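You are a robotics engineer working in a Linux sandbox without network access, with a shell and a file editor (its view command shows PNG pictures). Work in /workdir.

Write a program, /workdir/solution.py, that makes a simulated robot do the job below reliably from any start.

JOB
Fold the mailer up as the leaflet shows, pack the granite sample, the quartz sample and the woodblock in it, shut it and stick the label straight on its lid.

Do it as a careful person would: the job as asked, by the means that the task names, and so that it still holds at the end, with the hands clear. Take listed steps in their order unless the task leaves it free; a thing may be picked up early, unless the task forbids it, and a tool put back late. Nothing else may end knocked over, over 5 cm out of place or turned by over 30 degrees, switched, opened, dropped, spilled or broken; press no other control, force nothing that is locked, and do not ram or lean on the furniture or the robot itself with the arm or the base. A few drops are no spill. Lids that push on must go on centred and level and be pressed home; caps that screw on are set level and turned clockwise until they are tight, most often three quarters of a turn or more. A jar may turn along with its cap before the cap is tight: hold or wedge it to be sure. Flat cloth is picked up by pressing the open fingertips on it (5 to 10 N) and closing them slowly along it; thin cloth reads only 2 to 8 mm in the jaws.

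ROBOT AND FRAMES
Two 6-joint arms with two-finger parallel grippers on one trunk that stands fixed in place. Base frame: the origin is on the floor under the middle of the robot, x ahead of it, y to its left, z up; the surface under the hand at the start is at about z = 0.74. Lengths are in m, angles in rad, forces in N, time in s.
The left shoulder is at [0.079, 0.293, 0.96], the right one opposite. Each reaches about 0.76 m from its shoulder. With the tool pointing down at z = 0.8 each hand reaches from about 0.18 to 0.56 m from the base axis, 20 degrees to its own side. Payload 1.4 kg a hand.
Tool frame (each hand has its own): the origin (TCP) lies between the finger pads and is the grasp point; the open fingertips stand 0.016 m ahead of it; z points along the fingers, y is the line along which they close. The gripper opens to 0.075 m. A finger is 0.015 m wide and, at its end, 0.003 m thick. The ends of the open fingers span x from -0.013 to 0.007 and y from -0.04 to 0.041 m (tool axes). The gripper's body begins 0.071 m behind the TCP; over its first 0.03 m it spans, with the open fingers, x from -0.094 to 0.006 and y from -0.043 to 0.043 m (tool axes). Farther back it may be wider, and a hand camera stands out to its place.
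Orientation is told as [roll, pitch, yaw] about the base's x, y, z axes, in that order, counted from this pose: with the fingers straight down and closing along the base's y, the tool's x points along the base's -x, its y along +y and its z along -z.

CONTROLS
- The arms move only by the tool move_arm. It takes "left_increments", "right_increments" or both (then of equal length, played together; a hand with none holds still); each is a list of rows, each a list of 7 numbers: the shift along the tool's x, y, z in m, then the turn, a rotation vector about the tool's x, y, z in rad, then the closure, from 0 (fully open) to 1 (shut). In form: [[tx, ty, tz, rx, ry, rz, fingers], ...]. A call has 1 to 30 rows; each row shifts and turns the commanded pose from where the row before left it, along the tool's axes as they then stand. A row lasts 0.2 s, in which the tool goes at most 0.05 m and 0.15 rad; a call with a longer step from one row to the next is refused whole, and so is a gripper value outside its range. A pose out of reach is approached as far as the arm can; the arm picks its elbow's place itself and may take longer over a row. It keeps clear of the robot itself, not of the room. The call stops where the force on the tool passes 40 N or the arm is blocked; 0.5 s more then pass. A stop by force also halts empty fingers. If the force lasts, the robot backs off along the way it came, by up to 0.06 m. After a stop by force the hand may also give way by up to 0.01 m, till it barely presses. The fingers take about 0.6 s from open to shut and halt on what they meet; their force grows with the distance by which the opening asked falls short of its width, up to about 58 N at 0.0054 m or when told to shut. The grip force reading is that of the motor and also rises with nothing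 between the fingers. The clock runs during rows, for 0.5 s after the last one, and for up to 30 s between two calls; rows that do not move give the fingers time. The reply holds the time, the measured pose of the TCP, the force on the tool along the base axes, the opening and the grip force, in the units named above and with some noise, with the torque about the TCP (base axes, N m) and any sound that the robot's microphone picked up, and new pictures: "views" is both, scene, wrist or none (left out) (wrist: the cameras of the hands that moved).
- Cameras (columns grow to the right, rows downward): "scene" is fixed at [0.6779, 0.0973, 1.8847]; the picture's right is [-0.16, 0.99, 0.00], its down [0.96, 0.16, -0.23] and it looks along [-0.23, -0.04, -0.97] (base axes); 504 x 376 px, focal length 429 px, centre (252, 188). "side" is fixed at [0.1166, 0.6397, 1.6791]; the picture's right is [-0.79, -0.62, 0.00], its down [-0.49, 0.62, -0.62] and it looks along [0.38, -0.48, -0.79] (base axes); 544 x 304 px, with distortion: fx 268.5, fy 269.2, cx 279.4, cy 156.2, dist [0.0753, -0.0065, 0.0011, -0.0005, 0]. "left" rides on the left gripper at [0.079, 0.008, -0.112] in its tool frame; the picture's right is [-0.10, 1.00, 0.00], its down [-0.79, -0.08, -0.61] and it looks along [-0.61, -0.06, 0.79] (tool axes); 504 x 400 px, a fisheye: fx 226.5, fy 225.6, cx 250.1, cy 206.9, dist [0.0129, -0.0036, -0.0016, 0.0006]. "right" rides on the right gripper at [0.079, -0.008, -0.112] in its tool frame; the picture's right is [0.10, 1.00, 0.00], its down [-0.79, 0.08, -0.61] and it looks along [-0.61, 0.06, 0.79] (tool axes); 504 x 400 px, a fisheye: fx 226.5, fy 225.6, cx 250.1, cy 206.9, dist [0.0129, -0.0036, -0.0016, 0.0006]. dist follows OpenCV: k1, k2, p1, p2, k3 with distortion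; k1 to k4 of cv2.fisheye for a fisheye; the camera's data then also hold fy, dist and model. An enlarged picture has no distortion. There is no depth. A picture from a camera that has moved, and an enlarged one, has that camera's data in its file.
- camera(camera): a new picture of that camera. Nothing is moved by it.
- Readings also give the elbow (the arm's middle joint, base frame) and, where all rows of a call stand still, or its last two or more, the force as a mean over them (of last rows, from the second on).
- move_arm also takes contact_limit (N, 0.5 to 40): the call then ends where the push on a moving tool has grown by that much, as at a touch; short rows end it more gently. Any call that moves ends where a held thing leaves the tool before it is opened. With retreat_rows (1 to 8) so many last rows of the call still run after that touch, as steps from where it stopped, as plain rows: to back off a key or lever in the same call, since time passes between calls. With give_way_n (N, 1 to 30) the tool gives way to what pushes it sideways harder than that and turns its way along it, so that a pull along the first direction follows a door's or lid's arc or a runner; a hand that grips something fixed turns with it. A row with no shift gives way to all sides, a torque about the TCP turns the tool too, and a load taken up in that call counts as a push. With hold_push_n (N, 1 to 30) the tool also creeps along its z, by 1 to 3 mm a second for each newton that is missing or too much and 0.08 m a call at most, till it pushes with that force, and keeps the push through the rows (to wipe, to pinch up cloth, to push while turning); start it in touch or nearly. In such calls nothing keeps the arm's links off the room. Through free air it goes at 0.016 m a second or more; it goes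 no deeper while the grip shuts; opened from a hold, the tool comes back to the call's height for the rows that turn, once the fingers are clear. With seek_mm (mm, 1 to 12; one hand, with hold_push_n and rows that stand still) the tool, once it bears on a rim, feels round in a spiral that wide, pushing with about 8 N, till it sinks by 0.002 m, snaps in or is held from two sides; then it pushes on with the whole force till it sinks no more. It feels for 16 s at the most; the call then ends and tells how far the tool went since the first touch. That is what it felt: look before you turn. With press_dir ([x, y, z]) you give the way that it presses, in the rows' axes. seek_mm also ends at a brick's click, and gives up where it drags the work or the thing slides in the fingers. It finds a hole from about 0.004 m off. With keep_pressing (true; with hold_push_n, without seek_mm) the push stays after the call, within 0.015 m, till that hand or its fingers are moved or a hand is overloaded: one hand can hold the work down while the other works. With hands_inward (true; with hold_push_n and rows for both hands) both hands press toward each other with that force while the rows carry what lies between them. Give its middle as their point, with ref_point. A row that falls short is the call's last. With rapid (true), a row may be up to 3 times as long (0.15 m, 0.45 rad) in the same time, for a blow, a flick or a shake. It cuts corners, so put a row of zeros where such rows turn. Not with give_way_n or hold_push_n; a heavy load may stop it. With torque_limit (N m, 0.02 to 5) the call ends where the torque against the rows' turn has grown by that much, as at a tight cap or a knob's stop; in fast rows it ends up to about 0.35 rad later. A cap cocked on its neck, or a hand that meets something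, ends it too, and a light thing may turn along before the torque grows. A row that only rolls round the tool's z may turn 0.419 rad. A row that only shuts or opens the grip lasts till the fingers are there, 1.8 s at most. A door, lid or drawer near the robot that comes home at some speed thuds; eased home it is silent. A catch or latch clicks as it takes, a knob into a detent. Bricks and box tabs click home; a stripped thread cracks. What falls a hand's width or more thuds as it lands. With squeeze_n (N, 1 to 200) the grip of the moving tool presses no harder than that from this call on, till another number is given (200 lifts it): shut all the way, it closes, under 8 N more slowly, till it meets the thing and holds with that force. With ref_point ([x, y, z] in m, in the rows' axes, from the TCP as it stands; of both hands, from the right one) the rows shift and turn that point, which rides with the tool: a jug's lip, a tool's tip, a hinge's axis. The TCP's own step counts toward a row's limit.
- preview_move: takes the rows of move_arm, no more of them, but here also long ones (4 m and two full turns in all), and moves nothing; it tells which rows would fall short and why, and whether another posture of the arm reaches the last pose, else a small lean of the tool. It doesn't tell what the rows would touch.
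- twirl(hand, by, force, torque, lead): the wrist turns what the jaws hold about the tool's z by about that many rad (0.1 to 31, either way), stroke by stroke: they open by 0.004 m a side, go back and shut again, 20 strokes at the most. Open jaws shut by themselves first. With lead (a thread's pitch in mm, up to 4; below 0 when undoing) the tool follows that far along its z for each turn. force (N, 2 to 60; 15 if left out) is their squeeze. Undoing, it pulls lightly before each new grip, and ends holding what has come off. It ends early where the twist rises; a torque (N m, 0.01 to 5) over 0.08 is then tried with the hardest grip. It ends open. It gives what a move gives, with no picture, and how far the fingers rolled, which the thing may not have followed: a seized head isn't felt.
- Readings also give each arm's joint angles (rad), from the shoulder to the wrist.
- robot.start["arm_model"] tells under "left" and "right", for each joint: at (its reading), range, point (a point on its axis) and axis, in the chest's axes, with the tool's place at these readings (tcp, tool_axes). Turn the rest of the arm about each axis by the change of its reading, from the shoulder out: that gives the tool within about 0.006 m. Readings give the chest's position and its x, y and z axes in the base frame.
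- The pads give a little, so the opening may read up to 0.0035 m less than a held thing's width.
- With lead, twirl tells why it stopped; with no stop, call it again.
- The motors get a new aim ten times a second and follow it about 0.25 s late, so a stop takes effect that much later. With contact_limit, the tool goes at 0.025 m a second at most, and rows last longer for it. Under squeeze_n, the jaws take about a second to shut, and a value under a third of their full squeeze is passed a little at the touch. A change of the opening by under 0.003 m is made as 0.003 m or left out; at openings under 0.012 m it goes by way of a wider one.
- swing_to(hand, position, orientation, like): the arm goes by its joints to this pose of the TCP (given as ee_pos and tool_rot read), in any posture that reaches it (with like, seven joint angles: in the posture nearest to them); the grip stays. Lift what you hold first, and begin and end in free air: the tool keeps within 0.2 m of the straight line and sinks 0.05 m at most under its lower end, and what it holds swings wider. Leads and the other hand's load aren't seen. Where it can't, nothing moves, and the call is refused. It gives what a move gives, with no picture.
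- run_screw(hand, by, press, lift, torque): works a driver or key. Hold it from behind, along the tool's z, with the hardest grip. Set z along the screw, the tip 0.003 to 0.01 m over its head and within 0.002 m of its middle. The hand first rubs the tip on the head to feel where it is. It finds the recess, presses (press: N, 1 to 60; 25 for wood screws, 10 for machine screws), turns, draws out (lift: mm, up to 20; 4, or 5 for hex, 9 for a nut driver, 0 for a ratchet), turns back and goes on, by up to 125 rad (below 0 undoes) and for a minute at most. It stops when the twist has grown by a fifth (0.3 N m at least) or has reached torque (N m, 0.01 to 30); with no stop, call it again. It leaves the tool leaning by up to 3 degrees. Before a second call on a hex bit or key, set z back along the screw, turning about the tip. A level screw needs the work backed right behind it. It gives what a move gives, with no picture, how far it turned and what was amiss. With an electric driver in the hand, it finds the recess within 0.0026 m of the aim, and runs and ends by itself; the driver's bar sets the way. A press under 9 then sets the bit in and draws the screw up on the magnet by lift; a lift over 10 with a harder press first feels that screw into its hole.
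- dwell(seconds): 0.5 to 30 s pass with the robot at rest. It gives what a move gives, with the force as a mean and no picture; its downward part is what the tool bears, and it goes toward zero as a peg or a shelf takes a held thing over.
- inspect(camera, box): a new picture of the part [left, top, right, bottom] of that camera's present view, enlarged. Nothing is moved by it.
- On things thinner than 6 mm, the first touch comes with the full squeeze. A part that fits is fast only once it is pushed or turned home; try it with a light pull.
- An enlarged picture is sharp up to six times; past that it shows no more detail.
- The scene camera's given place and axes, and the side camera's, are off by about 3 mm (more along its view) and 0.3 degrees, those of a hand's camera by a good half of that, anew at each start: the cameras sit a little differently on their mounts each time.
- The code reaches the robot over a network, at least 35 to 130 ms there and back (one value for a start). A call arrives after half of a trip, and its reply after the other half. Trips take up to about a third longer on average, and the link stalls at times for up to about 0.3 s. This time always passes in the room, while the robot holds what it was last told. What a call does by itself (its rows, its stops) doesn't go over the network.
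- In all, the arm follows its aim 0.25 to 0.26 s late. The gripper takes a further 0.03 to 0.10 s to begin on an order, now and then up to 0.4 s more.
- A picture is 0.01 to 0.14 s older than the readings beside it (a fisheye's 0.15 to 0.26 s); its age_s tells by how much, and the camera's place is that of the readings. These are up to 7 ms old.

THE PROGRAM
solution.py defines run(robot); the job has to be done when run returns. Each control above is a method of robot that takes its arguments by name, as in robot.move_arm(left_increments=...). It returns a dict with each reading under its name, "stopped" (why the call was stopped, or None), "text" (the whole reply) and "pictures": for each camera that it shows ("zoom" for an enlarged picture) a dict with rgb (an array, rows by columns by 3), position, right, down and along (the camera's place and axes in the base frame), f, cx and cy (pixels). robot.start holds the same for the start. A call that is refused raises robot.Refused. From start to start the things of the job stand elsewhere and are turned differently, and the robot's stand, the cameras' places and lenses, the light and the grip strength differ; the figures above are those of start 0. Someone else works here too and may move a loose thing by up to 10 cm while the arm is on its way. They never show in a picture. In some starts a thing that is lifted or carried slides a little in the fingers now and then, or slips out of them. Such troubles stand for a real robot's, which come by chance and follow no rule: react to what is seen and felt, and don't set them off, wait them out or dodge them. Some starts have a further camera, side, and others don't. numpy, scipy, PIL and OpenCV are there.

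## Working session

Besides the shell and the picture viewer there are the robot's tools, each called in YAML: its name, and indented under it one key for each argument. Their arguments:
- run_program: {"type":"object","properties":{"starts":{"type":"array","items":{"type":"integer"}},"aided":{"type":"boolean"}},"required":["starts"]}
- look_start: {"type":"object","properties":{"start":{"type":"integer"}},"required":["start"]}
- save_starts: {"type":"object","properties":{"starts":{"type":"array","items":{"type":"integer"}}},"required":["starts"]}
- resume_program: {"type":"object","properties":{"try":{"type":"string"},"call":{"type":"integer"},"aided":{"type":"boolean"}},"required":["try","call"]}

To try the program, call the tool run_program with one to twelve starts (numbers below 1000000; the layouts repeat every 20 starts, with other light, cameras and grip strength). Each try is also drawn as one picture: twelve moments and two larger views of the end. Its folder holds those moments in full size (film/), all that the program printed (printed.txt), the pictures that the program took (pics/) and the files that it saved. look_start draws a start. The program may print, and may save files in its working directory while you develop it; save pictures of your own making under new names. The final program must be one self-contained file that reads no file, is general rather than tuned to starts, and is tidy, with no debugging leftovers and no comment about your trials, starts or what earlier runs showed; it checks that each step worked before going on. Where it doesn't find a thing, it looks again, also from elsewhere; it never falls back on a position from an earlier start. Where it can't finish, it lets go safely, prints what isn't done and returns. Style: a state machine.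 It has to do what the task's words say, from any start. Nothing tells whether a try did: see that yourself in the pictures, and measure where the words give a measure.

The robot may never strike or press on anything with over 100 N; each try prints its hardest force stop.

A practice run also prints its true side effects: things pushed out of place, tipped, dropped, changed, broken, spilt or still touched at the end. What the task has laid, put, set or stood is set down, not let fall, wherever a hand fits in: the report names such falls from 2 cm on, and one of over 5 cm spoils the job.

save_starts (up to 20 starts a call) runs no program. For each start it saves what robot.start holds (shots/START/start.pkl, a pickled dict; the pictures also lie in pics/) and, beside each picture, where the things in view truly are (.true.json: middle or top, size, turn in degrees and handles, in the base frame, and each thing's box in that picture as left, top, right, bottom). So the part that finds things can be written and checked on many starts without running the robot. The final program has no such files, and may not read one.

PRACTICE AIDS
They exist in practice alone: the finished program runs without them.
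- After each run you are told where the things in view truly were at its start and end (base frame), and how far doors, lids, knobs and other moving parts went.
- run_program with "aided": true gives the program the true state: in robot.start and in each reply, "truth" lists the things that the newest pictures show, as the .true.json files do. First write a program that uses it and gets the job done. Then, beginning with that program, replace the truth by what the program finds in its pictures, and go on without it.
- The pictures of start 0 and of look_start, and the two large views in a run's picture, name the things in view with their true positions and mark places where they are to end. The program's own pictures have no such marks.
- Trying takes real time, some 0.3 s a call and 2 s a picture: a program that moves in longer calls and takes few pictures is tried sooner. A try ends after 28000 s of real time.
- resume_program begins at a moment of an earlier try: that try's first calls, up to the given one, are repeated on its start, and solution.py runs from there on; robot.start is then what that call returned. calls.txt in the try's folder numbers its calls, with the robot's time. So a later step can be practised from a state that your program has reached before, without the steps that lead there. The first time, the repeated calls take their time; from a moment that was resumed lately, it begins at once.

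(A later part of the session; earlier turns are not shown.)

```bash
cd /workdir; cat src/c_model.py src/d_track.py; cat dev.py; cat over.py; cat tools/build.py
```

```text
MM = 0.001
TABLE = 0.74
CARD = 3.0


def mirrored(half):
    return half + [(-u, v) for u, v in half[::-1] if u]


def cut_pattern():
    """The blank's panels: parent, a point on the crease, the way out from it, and the outline (mm, lying flat).

    u runs to the mailer's right, v from its front wall to its lid. Left and right are those of a person before it."""
    ear = [(99.8, 62.5), (151, 62.5), (155, 66.5), (155, 104), (130, 118.5), (99.8, 120.5)]
    panels = {
        "floor": (None, (0, 0), (0, 0), mirrored([(103.3, -59), (103.3, 59)])),
        "front": ("floor", (0, -59), (0, -1),
                  mirrored([(0, -111), (5.5, -112.5), (9.5, -116.5), (11, -122), (99.8, -122), (99.8, -59)])),
        "back": ("floor", (0, 59), (0, 1), mirrored([(99.8, 59), (99.8, 122)])),
        "lid": ("back", (0, 122), (0, 1), mirrored([(92, 122), (92, 236.4)])),
        "tuck": ("lid", (0, 236.4), (0, 1),
                 mirrored([(87.5, 236.4), (87.5, 272), (86, 280), (81, 287.5), (74, 292.5), (65, 294)]))}
    for side, s in (("left", -1), ("right", 1)):
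        for name, parent, outline in (
                ("front ear", "front", [(u, -v) for u, v in ear]),
                ("back ear", "back", ear),
                ("outer", "floor", [(103.3, -59), (110, -60.5), (166.3, -60.5), (166.3, 60.5), (110, 60.5), (103.3, 59)]),
                ("top", side + " outer", [(166.3, -56.5), (173.2, -56.5), (173.2, 56.5), (166.3, 56.5)]),
                ("inner", side + " top", [(173.2, -56.5), (234.5, -53.5), (234.5, -42), (237.5, -41), (237.5, -21),
                                          (234.5, -20), (234.5, 20), (237.5, 21), (237.5, 41), (234.5, 42),
                                          (234.5, 53.5), (173.2, 56.5)]),
                ("wing", "lid", [(92, 125), (100, 126.5), (110, 131), (120, 139), (130, 150), (138, 161),
                                 (146.5, 174), (146.5, 211.5), (92, 230)])):
            panels[side + " " + name] = (parent, (s * outline[0][0], 0), (s, 0), [(s * u, v) for u, v in outline])
    return panels


PANELS = cut_pattern()
NAMES = list(PANELS)
SLOTS = [[(a * u, b * v) for u, v in ((94.5, 18.5), (94.5, 43.5), (99.2, 43.5), (99.2, 18.5))]
         for a in (-1, 1) for b in (-1, 1)]


def pattern_map():
    """The flat blank as a picture of panel numbers, four pixels to the millimetre."""
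    image = np.full((1800, 2000), 255, np.uint8)
    for number, outline in [(i, PANELS[n][3]) for i, n in enumerate(NAMES)] + [(255, s) for s in SLOTS]:
        cv2.fillPoly(image, [np.round((np.array(outline) + (250, 140)) * 4).astype(np.int32)], number)
    return image


PATTERN = pattern_map()


def panel_at(uv):
    """The number of the panel at these places (mm) of the flat blank, 255 beside it."""
    ij = np.clip(np.nan_to_num(np.round((uv + (250, 140)) * 4)), 0, (1999, 1799)).astype(int)
    return PATTERN[ij[..., 1], ij[..., 0]]


def rim_samples(spacing=3.0):
    """Points along every panel's outline: panel number, place (mm) and outward direction."""
    out = []
    for number, outline in [(i, PANELS[n][3]) for i, n in enumerate(NAMES)] + [(0, s) for s in SLOTS]:
        corners = np.array(outline, float)
        for a, b in zip(corners, np.roll(corners, -1, 0)):
            length = np.linalg.norm(b - a)
            normal = np.array([b[1] - a[1], a[0] - b[0]]) / length
            if panel_at((a + b) / 2 - 0.8 * normal) != number:
                normal = -normal
            count = int(length / spacing - 0.4)
            out += [(number, *(a + (b - a) * (k + 1) / (count + 1)), *normal) for k in range(count)]
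    out = np.array(out)
    return out[:, 0].astype(int), out[:, 1:3], out[:, 3:5]


RIM_PANEL, RIM_PLACE, RIM_OUT = rim_samples()
FACE_PLACE = np.array([uv for uv in itertools.product(range(-230, 231, 20), range(-114, 294, 20)) if panel_at(np.array(uv)) != 255])
FACE_PANEL = panel_at(FACE_PLACE)


def lineage(name):
    return [] if name == "floor" else lineage(PANELS[name][0]) + [name]


class Mailer:
    """Where the mailer's floor lies and how far (degrees) each panel is folded."""

    def __init__(self, p, R, angles=None):
        self.p, self.R = np.array(p, float), np.array(R, float)
        self.angles = dict.fromkeys(NAMES[1:], 0.0)
        self.angles.update(angles or {})

    @classmethod
    def lying(cls, x, y, yaw, angles=None):
        return cls((x, y, TABLE), rot(EZ, yaw), angles)

    @property
    def yaw(self):
        return math.atan2(self.R[1, 0], self.R[0, 0])

    def folded(self, angles):
        return Mailer(self.p, self.R, {**self.angles, **angles})

    def at(self, u, v, z):
        return self.p + self.R @ np.array([u, v, z]) * MM

    def frames(self):
        """For each panel the turn and shift that take its flat middle plane (m) into the base frame."""
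        frames = {"floor": (self.R, self.at(0, 0, CARD / 2))}
        for name in NAMES[1:]:
            parent, crease, out, _ = PANELS[name]
            R, p = frames[parent]
            turned = R @ rot((out[1], -out[0], 0), math.radians(self.angles[name]))
            frames[name] = (turned, p + (R - turned)[:, :2] @ crease * MM)
        return frames

    def carried(self, panels, places):
        """Where these places of the flat blank (panel numbers, mm) now are, and their panels' axes."""
        R, p = (np.array(column)[panels] for column in zip(*self.frames().values()))
        return p + np.einsum("nij,nj->ni", R[:, :, :2], places) * MM, R

    def covers(self, origin, rays):
        """Which panel each ray meets first (255 for none), and after what length."""
        nearest, depth = np.full(len(rays), 255), np.full(len(rays), np.inf)
        for number, (R, p) in enumerate(self.frames().values()):
            o, d = (origin - p) @ R / MM, rays @ R
            length = -o[2] / np.where(np.abs(d[:, 2]) < 1e-9, 1e-9, d[:, 2])
            hit = (panel_at(o[:2] + length[:, None] * d[:, :2]) == number) & (length > 0) & (length * MM < depth)
            nearest[hit], depth[hit] = number, length[hit] * MM
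        return nearest, depth

WARMTH_GAP = 0.73


class View(Picture):
    """A picture with its pixels sorted into card (tone near 1) and table (tone near 0)."""

    def __init__(self, data):
        super().__init__(data)
        smooth = cv2.GaussianBlur(self.rgb.astype(np.float32), (0, 0), 0.9)
        warmth = np.log((smooth[..., 0] + 4) / (smooth[..., 2] + 4))
        levels = np.arange(-0.7, 1.0, 0.01)
        counts = np.histogram(warmth[smooth.max(-1) > 35], np.r_[levels, 1.0])[0].astype(np.float32)
        counts = np.sqrt(cv2.GaussianBlur(counts[None], (0, 0), 4)[0] + 1)
        table = levels[15 + np.argmax(counts[15:75] * counts[88:148])]
        self.red = smooth[..., 0]
        self.tone = ((warmth - table) / WARMTH_GAP).astype(np.float32)
        self.tone[smooth.max(-1) < 14] = 0.5

    def read(self, image, pixels, outside=0.5):
        pixels = pixels.astype(np.float32)
        return cv2.remap(image, pixels[..., 0], pixels[..., 1], cv2.INTER_LINEAR, borderValue=outside)


def outline_points(view, mailer):
    """The points of the mailer's outline in this view: panel, place, pixel, and the picture's outward direction."""
    middle, R = mailer.carried(RIM_PANEL, RIM_PLACE)
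    out = np.einsum("nij,nj->ni", R[:, :, :2], RIM_OUT)
    sight = middle - view.position
    sight /= np.linalg.norm(sight, axis=1)[:, None]
    facing = np.einsum("ni,ni->n", R[:, :, 2], sight)
    points = middle - np.sign(facing)[:, None] * R[:, :, 2] * CARD / 2 * MM
    pixels = view.project(points)
    along = view.project(points + np.cross(R[:, :, 2], out) * MM) - pixels
    across = along[:, ::-1] * (1, -1) / np.maximum(np.linalg.norm(along, axis=1), 1e-9)[:, None]
    across *= np.sign(((view.project(points + out * MM) - pixels) * across).sum(1))[:, None]
    height, width = view.red.shape
    keep = (np.abs(facing) > 0.15) & (sight @ view.axes[2] > 0.3)
    keep &= ((pixels > 4) & (pixels < (width - 5, height - 5))).all(1)
    for beyond in (1.0, 3.2):
        keep[keep] = mailer.covers(view.position, middle[keep] + out[keep] * beyond * MM - view.position)[0] == 255
    return RIM_PANEL[keep], points[keep], pixels[keep], across[keep]


def find_edges(view, pixels, across, reach):
    """How far (px) outward from each pixel the card gives way to the table or the floor; nan where it does not."""
    steps = np.arange(-reach - 4, reach + 8.0)
    line = pixels[:, None] + across[:, None] * steps[:, None]
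    red, tone = view.read(view.red, line, 0), view.read(view.tone, line)
    n = len(steps) - 11
    drop = (red[:, 2:n + 4] - red[:, 4:n + 6]) / (red[:, 1:n + 3] + 10)
    before, here, after = drop[:, :-2], drop[:, 1:-1], drop[:, 2:]
    beyond = np.min([tone[:, 4 + k:4 + k + n] for k in range(1, 7)], 0)
    table = (beyond < 0.25) | ((beyond < 0.62) & (red[:, 10:10 + n] > 0.5 * red[:, 2:2 + n]))
    good = (here >= before) & (here > after) & (here > 0.07) & (tone[:, 2:2 + n] > 0.72) & table
    place = steps[4:4 + n] + 0.5 * (before - after) / np.minimum(before - 2 * here + after, -1e-6)
    best = np.argmax(np.where(good, here / (1 + np.abs(place) / reach) ** 2, 0), 1)
    rows = np.arange(len(pixels))
    return np.where(good[rows, best], place[rows, best], np.nan)


def fit_mailer(view, guess, doubt, loose=None, reaches=(24, 16, 10, 6, 4, 3, 3)):
    """Lays the mailer's outline on the picture's.

    doubt: the covariance of the guess's shift and turn; loose: how unsure some creases are (degrees).
    Returns the mailer, what the picture tells of its pose (6 x 6) and how many points of the outline agree."""
    loose = loose or {}
    prior = np.diag(np.r_[np.zeros(6), 1 / np.radians(list(loose.values())) ** 2])
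    prior[:6, :6] = np.linalg.inv(doubt)
    x, mailer, told, agreeing = np.zeros(len(prior)), guess, np.zeros_like(prior), 0
    for reach in reaches:
        panel, points, pixels, across = outline_points(view, mailer)
        miss = find_edges(view, pixels, across, reach) if len(pixels) else np.zeros(0)
        seen = np.isfinite(miss)
        if seen.sum() < 12:
            return guess, np.zeros((6, 6)), 0
        panel, points, pixels, across, miss = panel[seen], points[seen], pixels[seen], across[seen], miss[seen]
        slope = np.stack([((view.project(points + e * 1e-5) - pixels) * across).sum(1) / 1e-5 for e in np.eye(3)], 1)
        J = [*slope.T, *np.cross(points - mailer.p, slope).T]
        frames = mailer.frames()
        for name in loose:
            (R, p), (_, crease, out, _) = frames[name], PANELS[name]
            carried = np.array([name in lineage(n) for n in NAMES])[panel]
            J.append(carried * (np.cross(points - p - R[:, :2] @ crease * MM, slope) @ R @ (out[1], -out[0], 0)))
        J, step = np.array(J).T, np.zeros(len(x))
        for scale in np.geomspace(reach, max(reach / 6, 0.7), 5):
            weight = 1 / (1 + ((miss - J @ step) / scale) ** 2) ** 2
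            told = J.T @ (J * weight[:, None]) / (2 * scale) ** 2
            step = np.linalg.solve(told + prior, J.T @ (weight * miss) / (2 * scale) ** 2 - prior @ x)
        x += step
        turn = from_rotvec(x[3:6])
        mailer = Mailer(guess.p + x[:3], turn @ guess.R,
                        {**guess.angles, **{n: guess.angles[n] + math.degrees(a) for n, a in zip(loose, x[6:])}})
        agreeing = int((np.abs(miss - J @ step) < 1.2).sum())
    if loose:
        told = told[:6, :6] - told[:6, 6:] @ np.linalg.solve((told + prior)[6:, 6:], told[6:, :6])
    return mailer, told, agreeing


def search_near(view, guess, far=0.12, turn=0.6):
    """The mailer, folded as guessed, moved to where it covers the most card and the least table."""
    evidence = cv2.GaussianBlur((view.tone > 0.7).astype(np.float32) - (view.tone < 0.25), (0, 0), 2)
    for count, share in ((21, 1), (9, 0.12)):
        points, steps = guess.carried(FACE_PANEL, FACE_PLACE)[0] - guess.p, np.linspace(-share, share, count)
        places = guess.p + far * np.array(list(itertools.product(steps, steps, [0])))
        scores = [view.read(evidence, view.project(places[:, None] + points @ rot(EZ, a).T), 0).sum(1) for a in turn * steps]
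        k, i = np.unravel_index(np.argmax(scores), np.shape(scores))
        guess = Mailer(places[i], rot(EZ, turn * steps[k]) @ guess.R, guess.angles)
    return guess


def table_map(view, image, low, high, cell, z=TABLE, outside=0.5):
    """The picture laid out on a level plane: rows run along x, columns along y."""
    x, y = np.meshgrid(np.arange(low[0], high[0], cell), np.arange(low[1], high[1], cell), indexing="ij")
    return view.read(image, view.project(np.stack([x, y, np.full_like(x, z)], -1)), outside)


def search_blank(view):
    """The flat blank anywhere on the table, or None."""
    cell, low, half = 0.005, np.array([-0.1, -0.6]), 0.32
    tone = table_map(view, view.tone, low, (1.0, 0.85), cell)
    evidence = (tone > 0.7).astype(np.float32) - (tone < 0.3)
    offsets = np.stack(np.meshgrid(*[np.arange(-half, half + 1e-6, cell)] * 2, indexing="ij"), -1) / MM
    best = (-np.inf,)
    for yaw in np.radians(np.arange(0, 360, 4)):
        inside = (panel_at(offsets @ rot(EZ, yaw)[:2, :2]) != 255).astype(np.float32)
        score = cv2.matchTemplate(evidence, 2 * inside - cv2.dilate(inside, np.ones((9, 9))), cv2.TM_CCORR)
        _, top, _, (j, i) = cv2.minMaxLoc(score)
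        best = max(best, (top / inside.sum(), *(low + half + np.array([i, j]) * cell), yaw))
    mailer, _, agreeing = fit_mailer(view, Mailer.lying(*best[1:]), lying_doubt(0.01, 0.06), reaches=(6, 4, 3, 3))
    return Mailer.lying(*mailer.p[:2], mailer.yaw) if best[0] > 0.6 and agreeing > 120 else None


def lying_doubt(shift, turn):
    return np.diag([shift, shift, 1e-5, 1e-5, 1e-5, turn]) ** 2


def near_edge(view):
    """The x of the table's edge before the robot."""
    cell, first = 0.001, 0.12
    tone = np.clip(table_map(view, view.tone, (first, -0.45), (0.42, 0.5), cell), -0.1, 0.45)
    step = np.percentile(tone[:-8] - tone[8:], 55, axis=1)
    weight = np.maximum(step - 0.6 * step.max(), 0) * (np.abs(np.arange(len(step)) - step.argmax()) < 10)
    return first + cell * (4 + weight @ np.arange(len(step)) / weight.sum())


import base64, zlib, pickle, time, traceback
np.set_printoptions(precision=1, suppress=True, linewidth=200)
LOG = open("log.txt", "w"); TRACE = open("trace.pkl", "wb")
def log(*a): print(*a, file=LOG, flush=True)
SHORT = {"front": "front wall", "back": "back wall", "lid": "lid", "tuck": "tuck flap"}
for _s in SIDE:
    SHORT.update({_s + " front ear": _s + " front ear", _s + " back ear": _s + " back ear", _s + " outer": _s + " outer wall",
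                  _s + " top": _s + " wall top", _s + " inner": _s + " inner wall", _s + " wing": _s + " lid wing"})
LAYOUTS = [(0.404, 0.047), (0.349, 0.118), (0.415, 0.061), (0.454, -0.037), (0.474, -0.094), (0.36, 0.131), (0.49, -0.028), (0.469, 0.162), (0.34, 0.088), (0.451, 0.098), (0.453, 0.157), (0.448, 0.02), (0.426, 0.05), (0.451, 0.333), (0.472, 0.073), (0.497, 0.134), (0.352, 0.002), (0.449, 0.017), (0.455, 0.194), (0.417, 0.177)]
def abbr(n): return "".join(w[0] for w in n.split()) if " " in n else n[:4]


class Tap:
    """Counts calls and keeps the truth."""
    def __init__(s, robot, n=0):
        s.r, s.n, s.start, s.Refused, s.truth, s.t = robot, n, robot.start, robot.Refused, {}, robot.start.get("t", 0)
        s.keep(robot.start); s.job = None
        if "left" not in (s.start.get("pictures") or {}):
            dummy = dict(rgb=np.zeros((4, 4, 3), np.uint8), position=[0, 0, 0], right=[1, 0, 0], down=[0, 1, 0], along=[0, 0, 1], f=1, cx=1, cy=1)
            s.start = {**s.start, "pictures": {"left": dummy, "right": dummy}}
    def keep(s, r):
        if r.get("truth"): s.truth = {e["name"]: e for e in r["truth"]}
        s.t = r.get("t", s.t)
    def __getattr__(s, name):
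        def call(**k):
            s.n += 1
            r = getattr(s.r, name)(**k); s.keep(r)
            rec = {q: v for q, v in r.items() if q not in ("pictures",)}
            rec.update(n=s.n, call=name, opts={q: v for q, v in k.items() if "incr" not in q}, cams=list(r.get("pictures") or []))
            j = s.job
            if j and j.mailer: rec.update(mailer=(j.mailer.p, j.mailer.R, dict(j.mailer.angles)), hand=j.hand, scene_error=j.rig.scene_error,
                arms={h: dict(offsets=a.offsets, mount=a.mount, shift=a.shift, camera=a.camera, q=a.true_angles - a.offsets, aim=a.aim) for h, a in j.arms.items()})
            pickle.dump(rec, TRACE); TRACE.flush()
            if name not in ("camera", "inspect"):
                for l in r["text"].split("\n"):
                    if not l.startswith(("t:", "left_", "right_", "chest")) and "joints allow" not in l and l.strip(): log("   TEXT #%d" % s.n, l[:200])
            return r
        return call


class Dev(Job):
    def __init__(s, robot):
        s.tap = Tap(robot); super().__init__(s.tap); s.tap.job = s
    def true_angles(s):
        return {n: s.tap.truth["mailer " + t]["now"] for n, t in SHORT.items() if "mailer " + t in s.tap.truth}
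    def true_pose(s):
        m = s.tap.truth.get("mailer")
        if not m or s.mailer is None: return ""
        return "pose err %s %.1f tilt %s" % ((s.mailer.at(0, 0, 1.5) - m["centre"]) @ s.mailer.R * 1000, math.degrees(wrap(s.mailer.yaw - math.radians(m["yaw"]))), m.get("tilt"))
    def hands(s, only_helper=False):
        out = ""
        for h in (s.hand, OTHER[s.hand]):
            a = s.arms[h]
            if (h == s.hand and not only_helper) or np.any(a.aim["push"]):
                out += " %s %s d%s F%s w%.1f/%.0f" % (h[0], np.round(s.aim_of(h)).astype(int), np.round(s.place_of(h) - s.aim_of(h)).astype(int), np.round(a.push @ s.mailer.R * (-SIDE[s.hand], 1, 1)).astype(int), a.width * 1000, a.reading.get(h + '_finger_force', 0))
        return out
    def note(s, tag, cams=None):
        if "dry" in s.tap.start: return
        if tag in ("hold", "slid"): return log(tag + s.hands(True))
        angles, pose, first = {}, "", s.tap.n + 1
        for c in cams or (s.hand,):
            if c in SIDE: s.rig.look(c)
            elif c in s.cams or c == "label":
                p, size = (s.arms["right"].tip, 0.08) if c == "label" else (s.mailer.at(0, 20, 40), 0.2) if s.mailer.angles["lid"] < 80 else (s.mailer.at(10, 0, 66), 0.09)
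                if c == "label": c = "side" if "side" in s.cams else "scene"
                pic = Picture(s.cams[c]); u, v = pic.project(p); k = size * pic.f[0] / np.linalg.norm(p - pic.position); H, W = pic.rgb.shape[:2]
                s.tap.inspect(camera=c, box=[int(max(0, u - k * W / H)), int(max(0, v - k)), int(min(W, u + k * W / H)), int(min(H, v + k))])
            angles.update(s.true_angles()); pose = s.true_pose() or pose
            e = s.tap.truth.get("label")
            if e and hasattr(s, "spin"): angles = {}; pose = "label %s yaw %.1f tilt %s size %s" % ((e["centre"] - s.mailer.p) @ s.mailer.R * 1000, e["yaw"] - math.degrees(s.mailer.yaw), e["tilt"], e["size"])
        log("%s #%d t%.0f" % (tag, first, s.tap.t) + s.hands(), "|", " ".join("%s=%.0f" % (abbr(n), a) for n, a in angles.items() if abs(a) > 1 or abs(s.mailer.angles[n]) > 1), "|", pose)
    def observe(s, hand=None, expect=None, *a, **k):
        if "dry" in s.tap.start:
            s.mailer = s.mailer.folded({n: float(np.ravel(a)[0]) for n, a in (expect or {}).items()}); return 200
        n = super().observe(hand, expect, *a, **k); t = s.true_angles()
        log("  look #%d %s n=%d" % (s.tap.n, hand, n), " ".join("%s %.0f/%s" % (abbr(m), s.mailer.angles[m], "%.0f" % t[m] if m in t else "?") for m in NAMES[1:] if m in (expect or {}) or abs(t.get(m, s.mailer.angles[m]) - s.mailer.angles[m]) > 3), s.true_pose())
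        if CHEAT: s.mailer = s.mailer.folded(t)
        return n
    def true_blocks(s):
        return [np.r_[e["centre"][:2], math.radians(e["yaw"] + 90)] for n, e in s.tap.truth.items() if n.endswith("sample") or n == "woodblock"]
    def take_stock(s):
        super().take_stock(); tb = s.true_blocks(); e = s.tap.truth.get("label")
        err = lambda b, t: "%.0f,%.0f,%.0f" % (*(b[:2] - t[:2]) * 1000, (math.degrees(b[2] - t[2]) + 90) % 180 - 90)
        log("  stock #%d" % s.tap.n, [("%.3f,%.3f" % tuple(b[:2]), err(b, min(tb, key=lambda t: np.linalg.norm(t[:2] - b[:2]))) if tb else "") for b in s.blocks],
            e and err(s.label, np.r_[e["centre"][:2], math.radians(e["yaw"] + 90)]), s.true_pose())
    def drag(s, b, g):
        log("  drag %.3f,%.3f -> %.3f,%.3f" % (*b[:2], *g[:2])); super().drag(b, g)
    def stroke(s, g, *a):
        m = s.mailer; super().stroke(g, *a)
        log("  stroke (%.3f %.3f %.0f) -> (%.3f %.3f %.0f) miss %s %.1f" % (*m.p[:2], math.degrees(m.yaw), *g.p[:2], math.degrees(g.yaw), (s.mailer.p - g.p)[:2] * 1000, math.degrees(wrap(s.mailer.yaw - g.yaw))))
    def save(s, state):
        keep = pack_up({k: v for k, v in s.__dict__.items() if k not in ("tap", "rig", "arms", "cams", "zone")})
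        arms = {h: {k: v for k, v in a.__dict__.items()} for h, a in s.arms.items()}
        for a in arms.values(): a["reading"] = {k: v for k, v in a["reading"].items() if k not in ("pictures", "text", "truth")}
        cams = {c: {k: v for k, v in d.items() if k != "rgb"} | {"shape": np.shape(d["rgb"])} for c, d in s.cams.items()}
        open("state_%03d_%s.pkl" % (s.tap.n, state), "wb").write(zlib.compress(pickle.dumps(dict(state=state, n=s.tap.n, t=s.tap.t, keep=keep, arms=arms, cams=cams, scene_error=s.rig.scene_error))))
    def restore(s, d):
        s.__dict__.update(unpack(d["keep"])); s.tap.n = d["n"]; s.rig.scene_error = d["scene_error"]
        for h, a in d["arms"].items(): s.arms[h].__dict__.update(a)
        s.cams = {c: {**v, "rgb": np.zeros(v["shape"], np.uint8) + 50} for c, v in d["cams"].items()}
        s.rig.scene = View(s.cams["scene"]); return d["state"] if d["state"] and not START else START


def pack_up(x):
    if type(x).__name__ in ("Box", "Ground", "Mailer"): return {"__class": type(x).__name__, **pack_up(x.__dict__)}
    if isinstance(x, dict): return {k: pack_up(v) for k, v in x.items()}
    if isinstance(x, list): return [pack_up(v) for v in x]
    return x.astype(np.float16) if isinstance(x, np.ndarray) and x.size > 1e4 and x.dtype == np.float32 else x
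def unpack(x):
    if isinstance(x, dict) and "__class" in x:
        o = object.__new__(globals()[x["__class"]]); o.__dict__.update({k: unpack(v) for k, v in x.items() if k != "__class"}); return o
    if isinstance(x, dict): return {k: unpack(v) for k, v in x.items()}
    if isinstance(x, list): return [unpack(v) for v in x]
    return x.astype(np.float32) if isinstance(x, np.ndarray) and x.dtype == np.float16 else x


def run(robot):
    job = Dev(robot); state = "survey"; visits = 0
    if "scene" in (robot.start.get("pictures") or {}) and robot.start.get("t", 0) == 0:
        m = job.tap.truth.get("mailer"); job.layout = m and int(np.argmin(np.linalg.norm(np.array(LAYOUTS) - m["centre"][:2], axis=1)))
        job.cams = {c: d for c, d in robot.start["pictures"].items() if c in ("scene", "side")}
    else:
        saved = [pickle.loads(zlib.decompress(base64.b64decode(b))) for b in SAVED]
        key = lambda r: np.r_[r["left_ee_pos"], r["right_ee_pos"]]
        state = job.restore(min(saved, key=lambda d: np.linalg.norm(key(d["arms"]["left"]["reading"]) - key(robot.start)) if "left_ee_pos" in robot.start else 0))
    try:
        while state and state != STOP:
            log("== %s #%d t%.0f" % (state, job.tap.n, job.tap.t)); state = getattr(job, state)()
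            job.tap.dwell(seconds=0.5); job.save(state); visits += 1
            if visits > 40: raise Trouble("too many states")
    except Exception as e:
        log(traceback.format_exc() if not isinstance(e, Trouble) else "TROUBLE %s" % e); print("FAILED in", state, e); job.note("failed", ("left", "right", "side"))

def _raise(s):
    Job.raise_front(s, *{2: (42, 109, 110, 22, 6.5), 8: (36, 111, 110, 24, 6.5), 12: (42, 109, 106, 18, 7.5), 3: (42, 0)}[s.layout])
Dev.raise_front = _raise
def _front(s):
    if s.layout == 3:
        s.hand = "right"; s.raise_front(); s.work([dict(at=(160, -100, 90))], s.lift_off("left", 60))
    return Job.front_wall(s)
Dev.front_wall = _front
"""build.py [stop=STATE] [cheat=0] [state pkl files...] -> solution.py (dev build)"""
import sys,glob,base64,os
opt=dict(a.split('=',1) for a in sys.argv[1:] if '=' in a)
src=''.join(open(f).read() for f in sorted(glob.glob('/workdir/src/[a-y]_*.py')))
saved=[base64.b64encode(open(a,'rb').read()).decode() for a in sys.argv[1:] if '=' not in a]
src+='\n\nSTART=%r\nSTOP=%r\nCHEAT=%s\nSAVED=%r\n'%(opt.get('start'),opt.get('stop','-'),opt.get('cheat','1'),saved)+open('/workdir/dev.py').read()
if os.path.exists('/workdir/over.py'): src+='\n'+open('/workdir/over.py').read()
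open('/workdir/solution.py','w').write(src)
```

```bash
cd /workdir; sed -n 305,340p src/e_rig.py; sed -n 1,52p src/g_x_arrange.py; cat src/i_pack.py src/j_lid.py src/k_label.py
```

```text
        for searches in ([(40, 28, 18, 12, 8, 5, 3), (16, 10, 6, 4, 3)], [(24, 14, 8, 5, 3), (8, 5, 3)], [(6, 4, 3, 3)]):
            knowledge, pull, used = prior.copy(), -prior @ x, []
            for hand, view, q in [("scene", scene, None)] + shots:
                H = np.zeros((6, 39))
                if hand == "scene":
                    self.place_scene(view)
                    H[:, 30:36] = np.eye(6)
                else:
                    first = 15 * list(SIDE).index(hand)
                    H[:, first:first + 15] = self.arms[hand].place_view(view, q)
                H[:3] -= cross_matrix(blank.p - view.position) @ H[3:]
                H = -H
                H[[0, 1, 5], [36, 37, 38]] = 1
                spread = H @ doubt @ H.T + noise
                seen, told, agreeing = max((fit_mailer(view, blank, 4 * spread, reaches=r) for r in searches),
                                           key=lambda fit: fit[2])
                miss = np.r_[seen.p - blank.p, rotvec(seen.R @ blank.R.T)]
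                blur = np.linalg.inv(told + np.eye(6))
                if agreeing >= 130:
                    weight = np.linalg.inv(blur + noise) / (1 + miss @ np.linalg.solve(blur + spread, miss) / 20)
                    knowledge += H.T @ weight @ H
                    pull += H.T @ weight @ miss
                    used.append(hand)
            doubt = np.linalg.inv(knowledge)
            x = x + doubt @ pull
            for arm, errors in zip(self.arms.values(), (x[:15], x[15:30])):
                arm.set_errors(errors)
            self.scene_error = x[30:36]
            blank = Mailer.lying(*(start + x[36:]))
        for arm in self.arms.values():
            arm.aim = {**arm.aim, "at": arm.tip, "tool": arm.pose[1]}
        return blank, min(used.count(hand) for hand in SIDE)


STRAIGHT = -math.pi / 2
RIM = RIM_PLACE[::7] * MM


def room_taken(marks, widths):
    """Points (m) all over the room that the hands take low beside the mailer, which is so wide (mm) at these v."""
    return np.array([(u, v) for v in sweep(marks[0], marks[-1], 10)
                     for u in np.linspace(-1, 1, 17) * np.interp(v, marks, widths)]) * MM


ROOM_TO_BEND = room_taken((-140, -50, -40, 75, 80, 160), (215, 205, 283, 307, 212, 219))
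ROOM_TO_FOLD = room_taken((-140, -50, -40, 20, 30, 140), (145, 145, 235, 235, 150, 150))
ROOM_TO_PRY = room_taken((-30, 30), (262, 262))


def laid_out(points, mailer):
    return mailer.p[:2] + points @ mailer.R[:2, :2].T


def hub_of(mailer):
    """The pose of the flat blank's middle."""
    return np.r_[mailer.at(0, 47, 0)[:2], mailer.yaw]


def around_hub(hub, angles=None):
    return Mailer.lying(*(hub[:2] - rot(EZ, hub[2])[:2, 1] * 47 * MM), hub[2], angles)


class Arranging(Bench):
    """The states that find everything and bring the blank to where it can be folded. Each returns the next one's name."""

    def survey(self):
        self.mailer = search_blank(self.look_over()[0])
        if self.mailer is None:
            raise Trouble("the blank is not to be seen")
        return "calibrate"

    def calibrate(self):
        scene, shots = self.look_over(self.mailer.at(0, 47, 0), 0.33)[1], []
        for hand, s in SIDE.items():
            x, y, _ = self.mailer.at(0, 47, 0) - SHOULDER[hand]
            bearing = np.clip(-s * math.degrees(math.atan2(y, x)), 0, 42)
            for swing, heading, tilt, lean, far, z in (
                    (-10, -40, 10, 0, 0.32, 0.84), (0, -15, 30, -20, 0.46, 0.81), (5, 15, 10, 18, 0.38, 0.80),
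                    (-10, 60, 30, 0, 0.41, 0.81), (16, 60, 8, -15, 0.35, 0.80), (0, 10, 20, 0, 0.33, 0.84)):
                out = np.array(cos_sin(-s * (bearing + swing))) * min(far, math.hypot(x, y) + 0.04)
                pose = tool(-s * (bearing + swing + heading), tilt, -s * lean)
                self.rig.go({hand: [dict(at=np.r_[SHOULDER[hand][:2] + out, z], tool=pose, gap=0.0)]}, rest=2)
                shots.append((hand, *self.rig.snap(hand)))
            self.park(hand)


class Packing(Folding):
    """The states that put the samples into the tray."""

    def pick(self, hand, block):
        """Takes a block up from the table. Returns the hand's tilt and how high above the table its tips were."""
        arm, boxes = self.arms[hand], self.in_the_way(block, self.mailer)
        self.hover(hand, block, 0.045, tool(*self.grasp_for(block, boxes)[1:]), OPEN)
        block = self.sight_block(hand, block)
        _, heading, tilt = self.grasp_for(block, boxes)
        miss = arm.tip - arm.aim["at"]
        self.rig.go({hand: [dict(at=np.r_[block[:2], TABLE + 0.04] - miss, tool=tool(heading, tilt)),
                            dict(at=np.r_[block[:2], TABLE + 0.008] - miss, pace=0.008), dict(rows=1),
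                            dict(gap=0.03, rows=4)]}, rest=2, squeeze_n=200)
        self.note("gripped")
        if not 0.035 < arm.width < 0.044:
            raise Trouble("the sample is not in the jaws")
        return tilt, (arm.tip[2] - TABLE) / MM

    def stow(self, berth, tilt, height):
        """Sets the held block down on the tray's floor."""
        arm, lean = self.arms[self.hand], -7 * np.sign(berth)
        weight = (0, 0, 1.0)
        self.rig.go({self.hand: [dict(at=np.r_[arm.tip[:2], TABLE + 0.1], pace=0.02, push=EZ)]}, carrying=True)
        self.work([dict(at=(215, -20, 100), tool=(0, tilt, 0), push=weight, pace=22),
                   dict(at=(berth, -8, 100), tool=(0, tilt, lean), pace=22)], rest=2, carrying=True)
        self.observe(self.hand)
        self.work([dict(at=(berth, 2, 45), pace=15)], rest=2, carrying=True)
        spot = np.array([berth, 2, CARD + height]) - (self.place_of(self.hand) - self.aim_of(self.hand)) * (1, 1, 0)
        self.work([dict(at=spot, pace=6), dict(push=(0, 0, -2), rows=2)], rest=1, carrying=True)
        self.note("set down")
        self.work([dict(gap=47, push=(0, 0, 0), rows=2), dict(rows=2), dict(at=(*spot[:2], 30), pace=10), dict(at=(berth, -10, 110)), dict(at=(190, -40, 130))])
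        self.note("stowed")

    def pack(self):
        """Packs one sample, the one that is easiest to take."""
        self.take_stock()
        merits = [self.grasp_for(block, self.in_the_way(block, self.mailer))[0] for block in self.blocks]
        block = self.blocks[np.argmax(merits)]
        self.hand = self.hand_for(block)
        if max(merits) < 0.003:
            _, block, goal = max(map(self.better_place, self.blocks), key=merit_of)
            if goal is None:
                raise Trouble("there is no room to take a sample")
            self.drag(block, goal)
            return "pack"
        berth = self.berths[0 if self.hand == "left" else -1]
        self.stow(berth * -SIDE[self.hand], *self.pick(self.hand, block))
        self.berths.remove(berth)
        return "pack" if self.berths else "wings"


class Closing(Packing):
    """The states that bend the lid's flaps and shut it."""

    def steady(self):
        """The helper presses on the top of its side wall, leaning well away from the lid."""
        self.work(helper=[dict(at=(-103, -25, 120), tool=(-10, 36, -28), gap=0, pad=0)], rest=2)
        self.observe(OTHER[self.hand])
        self.press_on(OTHER[self.hand], (-101, -25, 69), 16, (-10, 36, -28))
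        self.note("hold")

    def wing(self):
        """The shut fingertips come from the side and swing the wing round until it nearly meets the lid."""
        def finger(a, behind=3.0, force=1.7):
            flap = Flap((92, 59 - 6 * cos_sin(a)[0] * bool(force), 120), (1, 0, 0), 54.5, (0, -1, 0))
            return dict(at=flap.at(a, 41, behind + np.interp(a, (0, 70), (5, 0))), push=flap.push(a, 0, force),
                        tool=blend(a, (0, 60, 110, 165), [(0, 4, 60), (0, 12, 58), (0, 40, 45), (0, 58, 20)]))

        first = finger(0, 22, 0)
        self.work([dict(first, at=first["at"] + (45, -30, 10), gap=0, pad=0), dict(at=first["at"] + (45, 0, 0)), first])
        for begin, end in ((0, 45), (54, 99), (108, 162)):
            self.work([finger(a) for a in sweep(begin, end, 9)], rest=1)
            self.note("wing")
        self.rig.wait(8)
        self.work([finger(a, force=0) for a in sweep(162, 75, 22)] + [dict(at=(140, -10, 130))], rest=2)
        self.note("wing bent", (self.hand, "side"))
        self.mailer = self.mailer.folded({self.hand + " wing": 90})

    def wings(self):
        for self.hand in ("left", "right"):
            self.steady()
            self.wing()
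            if self.hand == "left":
                self.work(helper=self.lift_off("right", 120))
        return "tuck"

    @staticmethod
    def tuck_flap(lid, u=0.0):
        """The tuck flap for a lid shut by so many degrees; its angle counts from upright."""
        crease = Flap((u, 59, 64.5), (0, 0, 1), 114.4, (0, -1, 0)).at(lid, 114.4)
        return Flap(crease, (0, 0, 1), 57.6, (0, -1, 0))

    def tuck(self):
        """The tuck flap is taken by its corner and cranked over."""
        self.hand = "right"

        def grip(angle, out=0.0, force=0.0):
            lid = np.interp(angle, (0, 40, 105), (0, 0, -27))
            pose = rot(EY, -math.radians(lid + angle)) @ tool(90, 48)
            at = self.tuck_flap(lid, 46).at(lid + angle, 32) - out * rot(EZ, math.pi / 2) @ pose[:, 2]
            return dict(at=at, tool=pose, push=(0, force * (1.2 - lid / 20), 0))

        self.work([dict(at=(170, 20, 200), tool=(60, 45, 0)), dict(grip(0, 60), gap=70, pad=0), dict(grip(0), pace=15), dict(gap=0, rows=4)],
                  rest=2, squeeze_n=200)
        self.note("gripped", (self.hand, "side"))
        for begin, end in ((0, 78), (84, 105)):
            self.work([grip(a, force=1) for a in sweep(begin, end, 6)], rest=1)
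            self.note("cranked", (self.hand, "side"))
        self.work([grip(a) for a in sweep(105, 52, 8)] + [dict(gap=30, rows=3), grip(52, 60)], rest=1)
        self.note("tuck bent", (self.hand, "side"))
        self.observe(self.hand, {"lid": -5, "tuck": 54})
        return "shut"

    def shut(self):
        """One fingertip keeps the tuck flap bent in while the other draws the lid down, and then presses it home."""
        self.hand = "right"
        cover = Flap((40, 59, 64.5), (0, 0, 1), 114.4, (0, -1, 0))

        def jaws(lid, tuck, spare=0.0, closing=0.0):
            flap, swing = self.tuck_flap(lid, 40), np.interp(lid, (5, 60), (-4, 28))
            radius = np.interp(lid, (10, 50, 70), (45, 42, 32))
            depth, aside = radius * np.array(cos_sin(180 + swing - lid - tuck))
            gap = aside + max(depth, 0) * math.tan(math.radians(max(lid - swing, 0))) + 3
            push = flap.push(lid + tuck, 0, np.interp(tuck, (50, 95), (0, 2.6))) + cover.push(lid, 0, closing)
            return dict(at=flap.at(lid + tuck, radius, 1.5) + (0, 0, 3), tool=rot(EY, -math.radians(swing)) @ tool(90, 42),
                        gap=min(gap + spare, 75), pad=1, push=push, rows=3)

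        lid, tuck = self.mailer.angles["lid"], self.mailer.angles["tuck"]
        first = jaws(lid, tuck, 26)
        self.work([dict(at=(130, -10, 235), tool=(70, 45, 0)), dict(first, at=first["at"] + (0, 0, 25))],
                  self.lift_off("left", 100) + [dict(at=(-170, -30, 130))], rest=1)
        self.note("over", (self.hand, "side"))
        self.work([first, jaws(lid + 3, 70, 22, -0.5), jaws(lid + 5, 85, 20, -0.7), jaws(lid + 5, 100, 18, -0.7), jaws(lid + 5, 114, 16, -0.3)], rest=1)
        self.note("pushed", (self.hand, "side"))
        closing = 2.6
        for lid in (lid + 9, 17, 26, 35, 44, 52, 59, 65, 70):
            self.work([jaws(lid, np.interp(lid, (35, 52, 62, 72), (109, 113, 113, 108)), 0, closing)], rest=1)
            self.note("pushed %d %.1f" % (lid, closing), (self.hand, "side") if lid in (35, 59, 70) else None)
            closing = np.clip(closing + 0.09 * (self.aim_of(self.hand) - self.place_of(self.hand)) @ cover.along(lid + 70), 1, 6)
        self.work([dict(at=cover.at(75, 88, 4.5), tool=rot(EY, -0.2) @ tool(90, 40), pad=-1, gap=44, push=(0, -1, -3), rows=3),
                   dict(at=cover.at(81, 93, 4.5), tool=(90, 36, 0), gap=50, rows=3)], rest=1)
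        self.note("opened", (self.hand, "side"))
        self.work([dict(at=cover.at(90, 95, 3), pace=5, push=(0, 0, -4)), dict(push=(0, 0, -8), rows=2)], rest=2)
        self.note("pressed", (self.hand, "side"))
        self.work(self.lift_off("right", 130), rest=2)
        self.mailer = self.mailer.folded({"lid": 91, "tuck": 88})
        self.note("shut", ("right", "side", "scene"))
        return "take_label"


LABEL_BERTH = 22
PINCHED = 14


def pincers(heading, pitch, spin):
    """The tool pointing so many degrees below level, jaws one above the other, and turned by `spin` in their plane."""
    return tool(heading, 90 - pitch) @ rot(EZ, -math.pi / 2) @ rot(EY, math.radians(spin))


class Job(Closing):
    """The states that take the label and stick it on."""

    def label_grip(self, label):
        """The pitch at the feeder, the spin and the pitch over the lid that leave the arm most room."""
        arm, ahead = self.arms["right"], ahead_of(label)
        edge = np.r_[label[:2], LABEL_LEVEL] - 0.04 * ahead
        boxes = [Box((0.6, 0, 0), (1, 2, 0.2), TABLE - 0.2), feeder_boxes(label + 0.012 * ahead)[0]]

        def room(places, heading, spin):
            return max((min(0.02, *(arm.leeway(dict(at=at, tool=pincers(heading, pitch, spin), pad=1, gap=0.02), boxes)
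                                    for at in places)) - 2e-4 * pitch, pitch) for pitch in range(25, 61, 5))

        options = []
        for spin in range(-30, 31, 10):
            taking = room([edge + 0.014 * (ahead - EZ), edge - 0.012 * (ahead + EZ), edge + 0.05 * EZ], math.degrees(label[2]), spin)
            laying = room([self.mailer.at(LABEL_BERTH, v, z) for v, z in ((-10, 115), (-25, 68), (-55, 72))],
                          math.degrees(self.mailer.yaw) + 90, spin)
            options.append((min(taking[0], laying[0]) + 0.3 * (taking[0] + laying[0]) - 1e-4 * abs(spin), taking[1], spin, laying[1]))
        return max(options)[1:]

    def take_label(self):
        self.hand = "right"
        self.take_stock()
        arm, (label, clearness) = self.arms["right"], fit_label(self.look_over(np.r_[self.label[:2], LABEL_LEVEL], 0.11)[1], self.label)
        pitch, self.spin, self.pitch = self.label_grip(label)
        ahead = ahead_of(label)
        edge = np.r_[label[:2], LABEL_LEVEL] - 0.04 * ahead
        below = PINCHED * math.tan(math.radians(pitch)) + 2
        pose = pincers(math.degrees(label[2]), pitch, self.spin)

        def place(depth, height):
            return edge + (depth * ahead + height * EZ) * MM

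        gap = min((below + 12) / cos_sin(pitch)[0], 70)
        self.rig.go({"right": [dict(at=place(-12, 50), tool=pose, gap=gap * MM, pad=1), dict(at=place(-12, -below), pace=0.012)]}, rest=2)
        self.note("before %s %s %s" % (pitch, self.spin, self.pitch), ("right", "label"))
        edge -= arm.tip - arm.aim["at"]
        self.rig.go({"right": [dict(at=place(PINCHED, -below), pace=0.005)]}, rest=2)
        self.note("under", ("right", "label"))
        self.rig.go({"right": [dict(at=place(PINCHED - 1, 0), gap=0.0, rows=8)]}, rest=3, squeeze_n=200)
        self.note("pinched", ("right", "label"))
        self.rig.go({"right": [dict(at=place(PINCHED + 2, 20), pace=0.005)]}, rest=1)
        self.note("peeling", ("right", "label"))
        self.rig.go({"right": [dict(at=place(PINCHED + 14, 50), pace=0.006), dict(at=place(PINCHED + 14, 85), pace=0.01)]}, rest=2)
        self.note("peeled", ("right", "label"))
        return "lay_label"

    def lay_label(self):
        self.hand = "right"
        free, pose = 80 - PINCHED, pincers(0, self.pitch, self.spin)

        def tips(angle, above=0.0):
            c, s = cos_sin(angle)
            return np.array([LABEL_BERTH, 42 - free * c, 66 + free * s + above])

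        self.work([dict(at=tips(self.pitch, 50), tool=pose, pace=15), dict(at=tips(self.pitch, 15), pace=10)], rest=2)
        self.observe("right")
        self.note("over", ("right", "side", "scene"))
        miss = self.place_of("right") - self.aim_of("right")
        self.work([dict(at=tips(self.pitch, 0) - miss, pace=4), dict(at=tips(self.pitch - 12) - miss, pace=4)], rest=2)
        self.note("touched", ("right", "side"))
        self.work([dict(at=tips(a) - miss) for a in sweep(self.pitch - 12, 5, 3)], rest=2)
        self.note("laid", ("right", "side", "scene"))
        self.work(helper=[dict(at=(-40, 25, 130), tool=(-78, 31, -18), gap=0, pad=0)])
        self.press_on("left", (LABEL_BERTH, 24, 68), 6, (-78, 31, -18))
        self.note("held", ("right", "left", "side"))
        self.work([dict(gap=8, rows=3)], rest=1)
        self.note("opened", ("right", "side"))
        self.work([dict(at=tips(5) - miss + (0, -30, 0), pace=4)], rest=1)
        self.note("withdrawn", ("right", "side"))
        self.work([dict(at=(90, -60, 130))], self.lift_off("left", 100), rest=1)
        return "rub"

    def rub(self):
        """The label is rubbed down in three strokes, from the end that already sticks."""
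        self.hand, pose = "right", (20, 38, 0)
        self.work([dict(at=(70, -10, 120), tool=pose, gap=0, pad=0)], [dict(at=(-72, 0, 100), tool=(-30, 30, -25))])
        self.press_on("left", (-72, 0, 67), 16, (-30, 30, -25))
        for u in LABEL_BERTH + np.array([0, 19, -17]):
            self.press_on("right", (u, 42, 69), 3, pose)
            u, v, z = self.aim_of("right")
            self.work([dict(push=(0, -1.5, -3)), dict(at=(u, v - 97, z - 1), pace=7)], [dict(push=(0, 2.5, -16))], rest=1)
            self.note("rubbed")
            self.work(self.lift_off("right", 88), [dict(push=(0, 0, -16))])
        self.park(*SIDE)
        self.note("end", ("side", "scene"))
        return None
```

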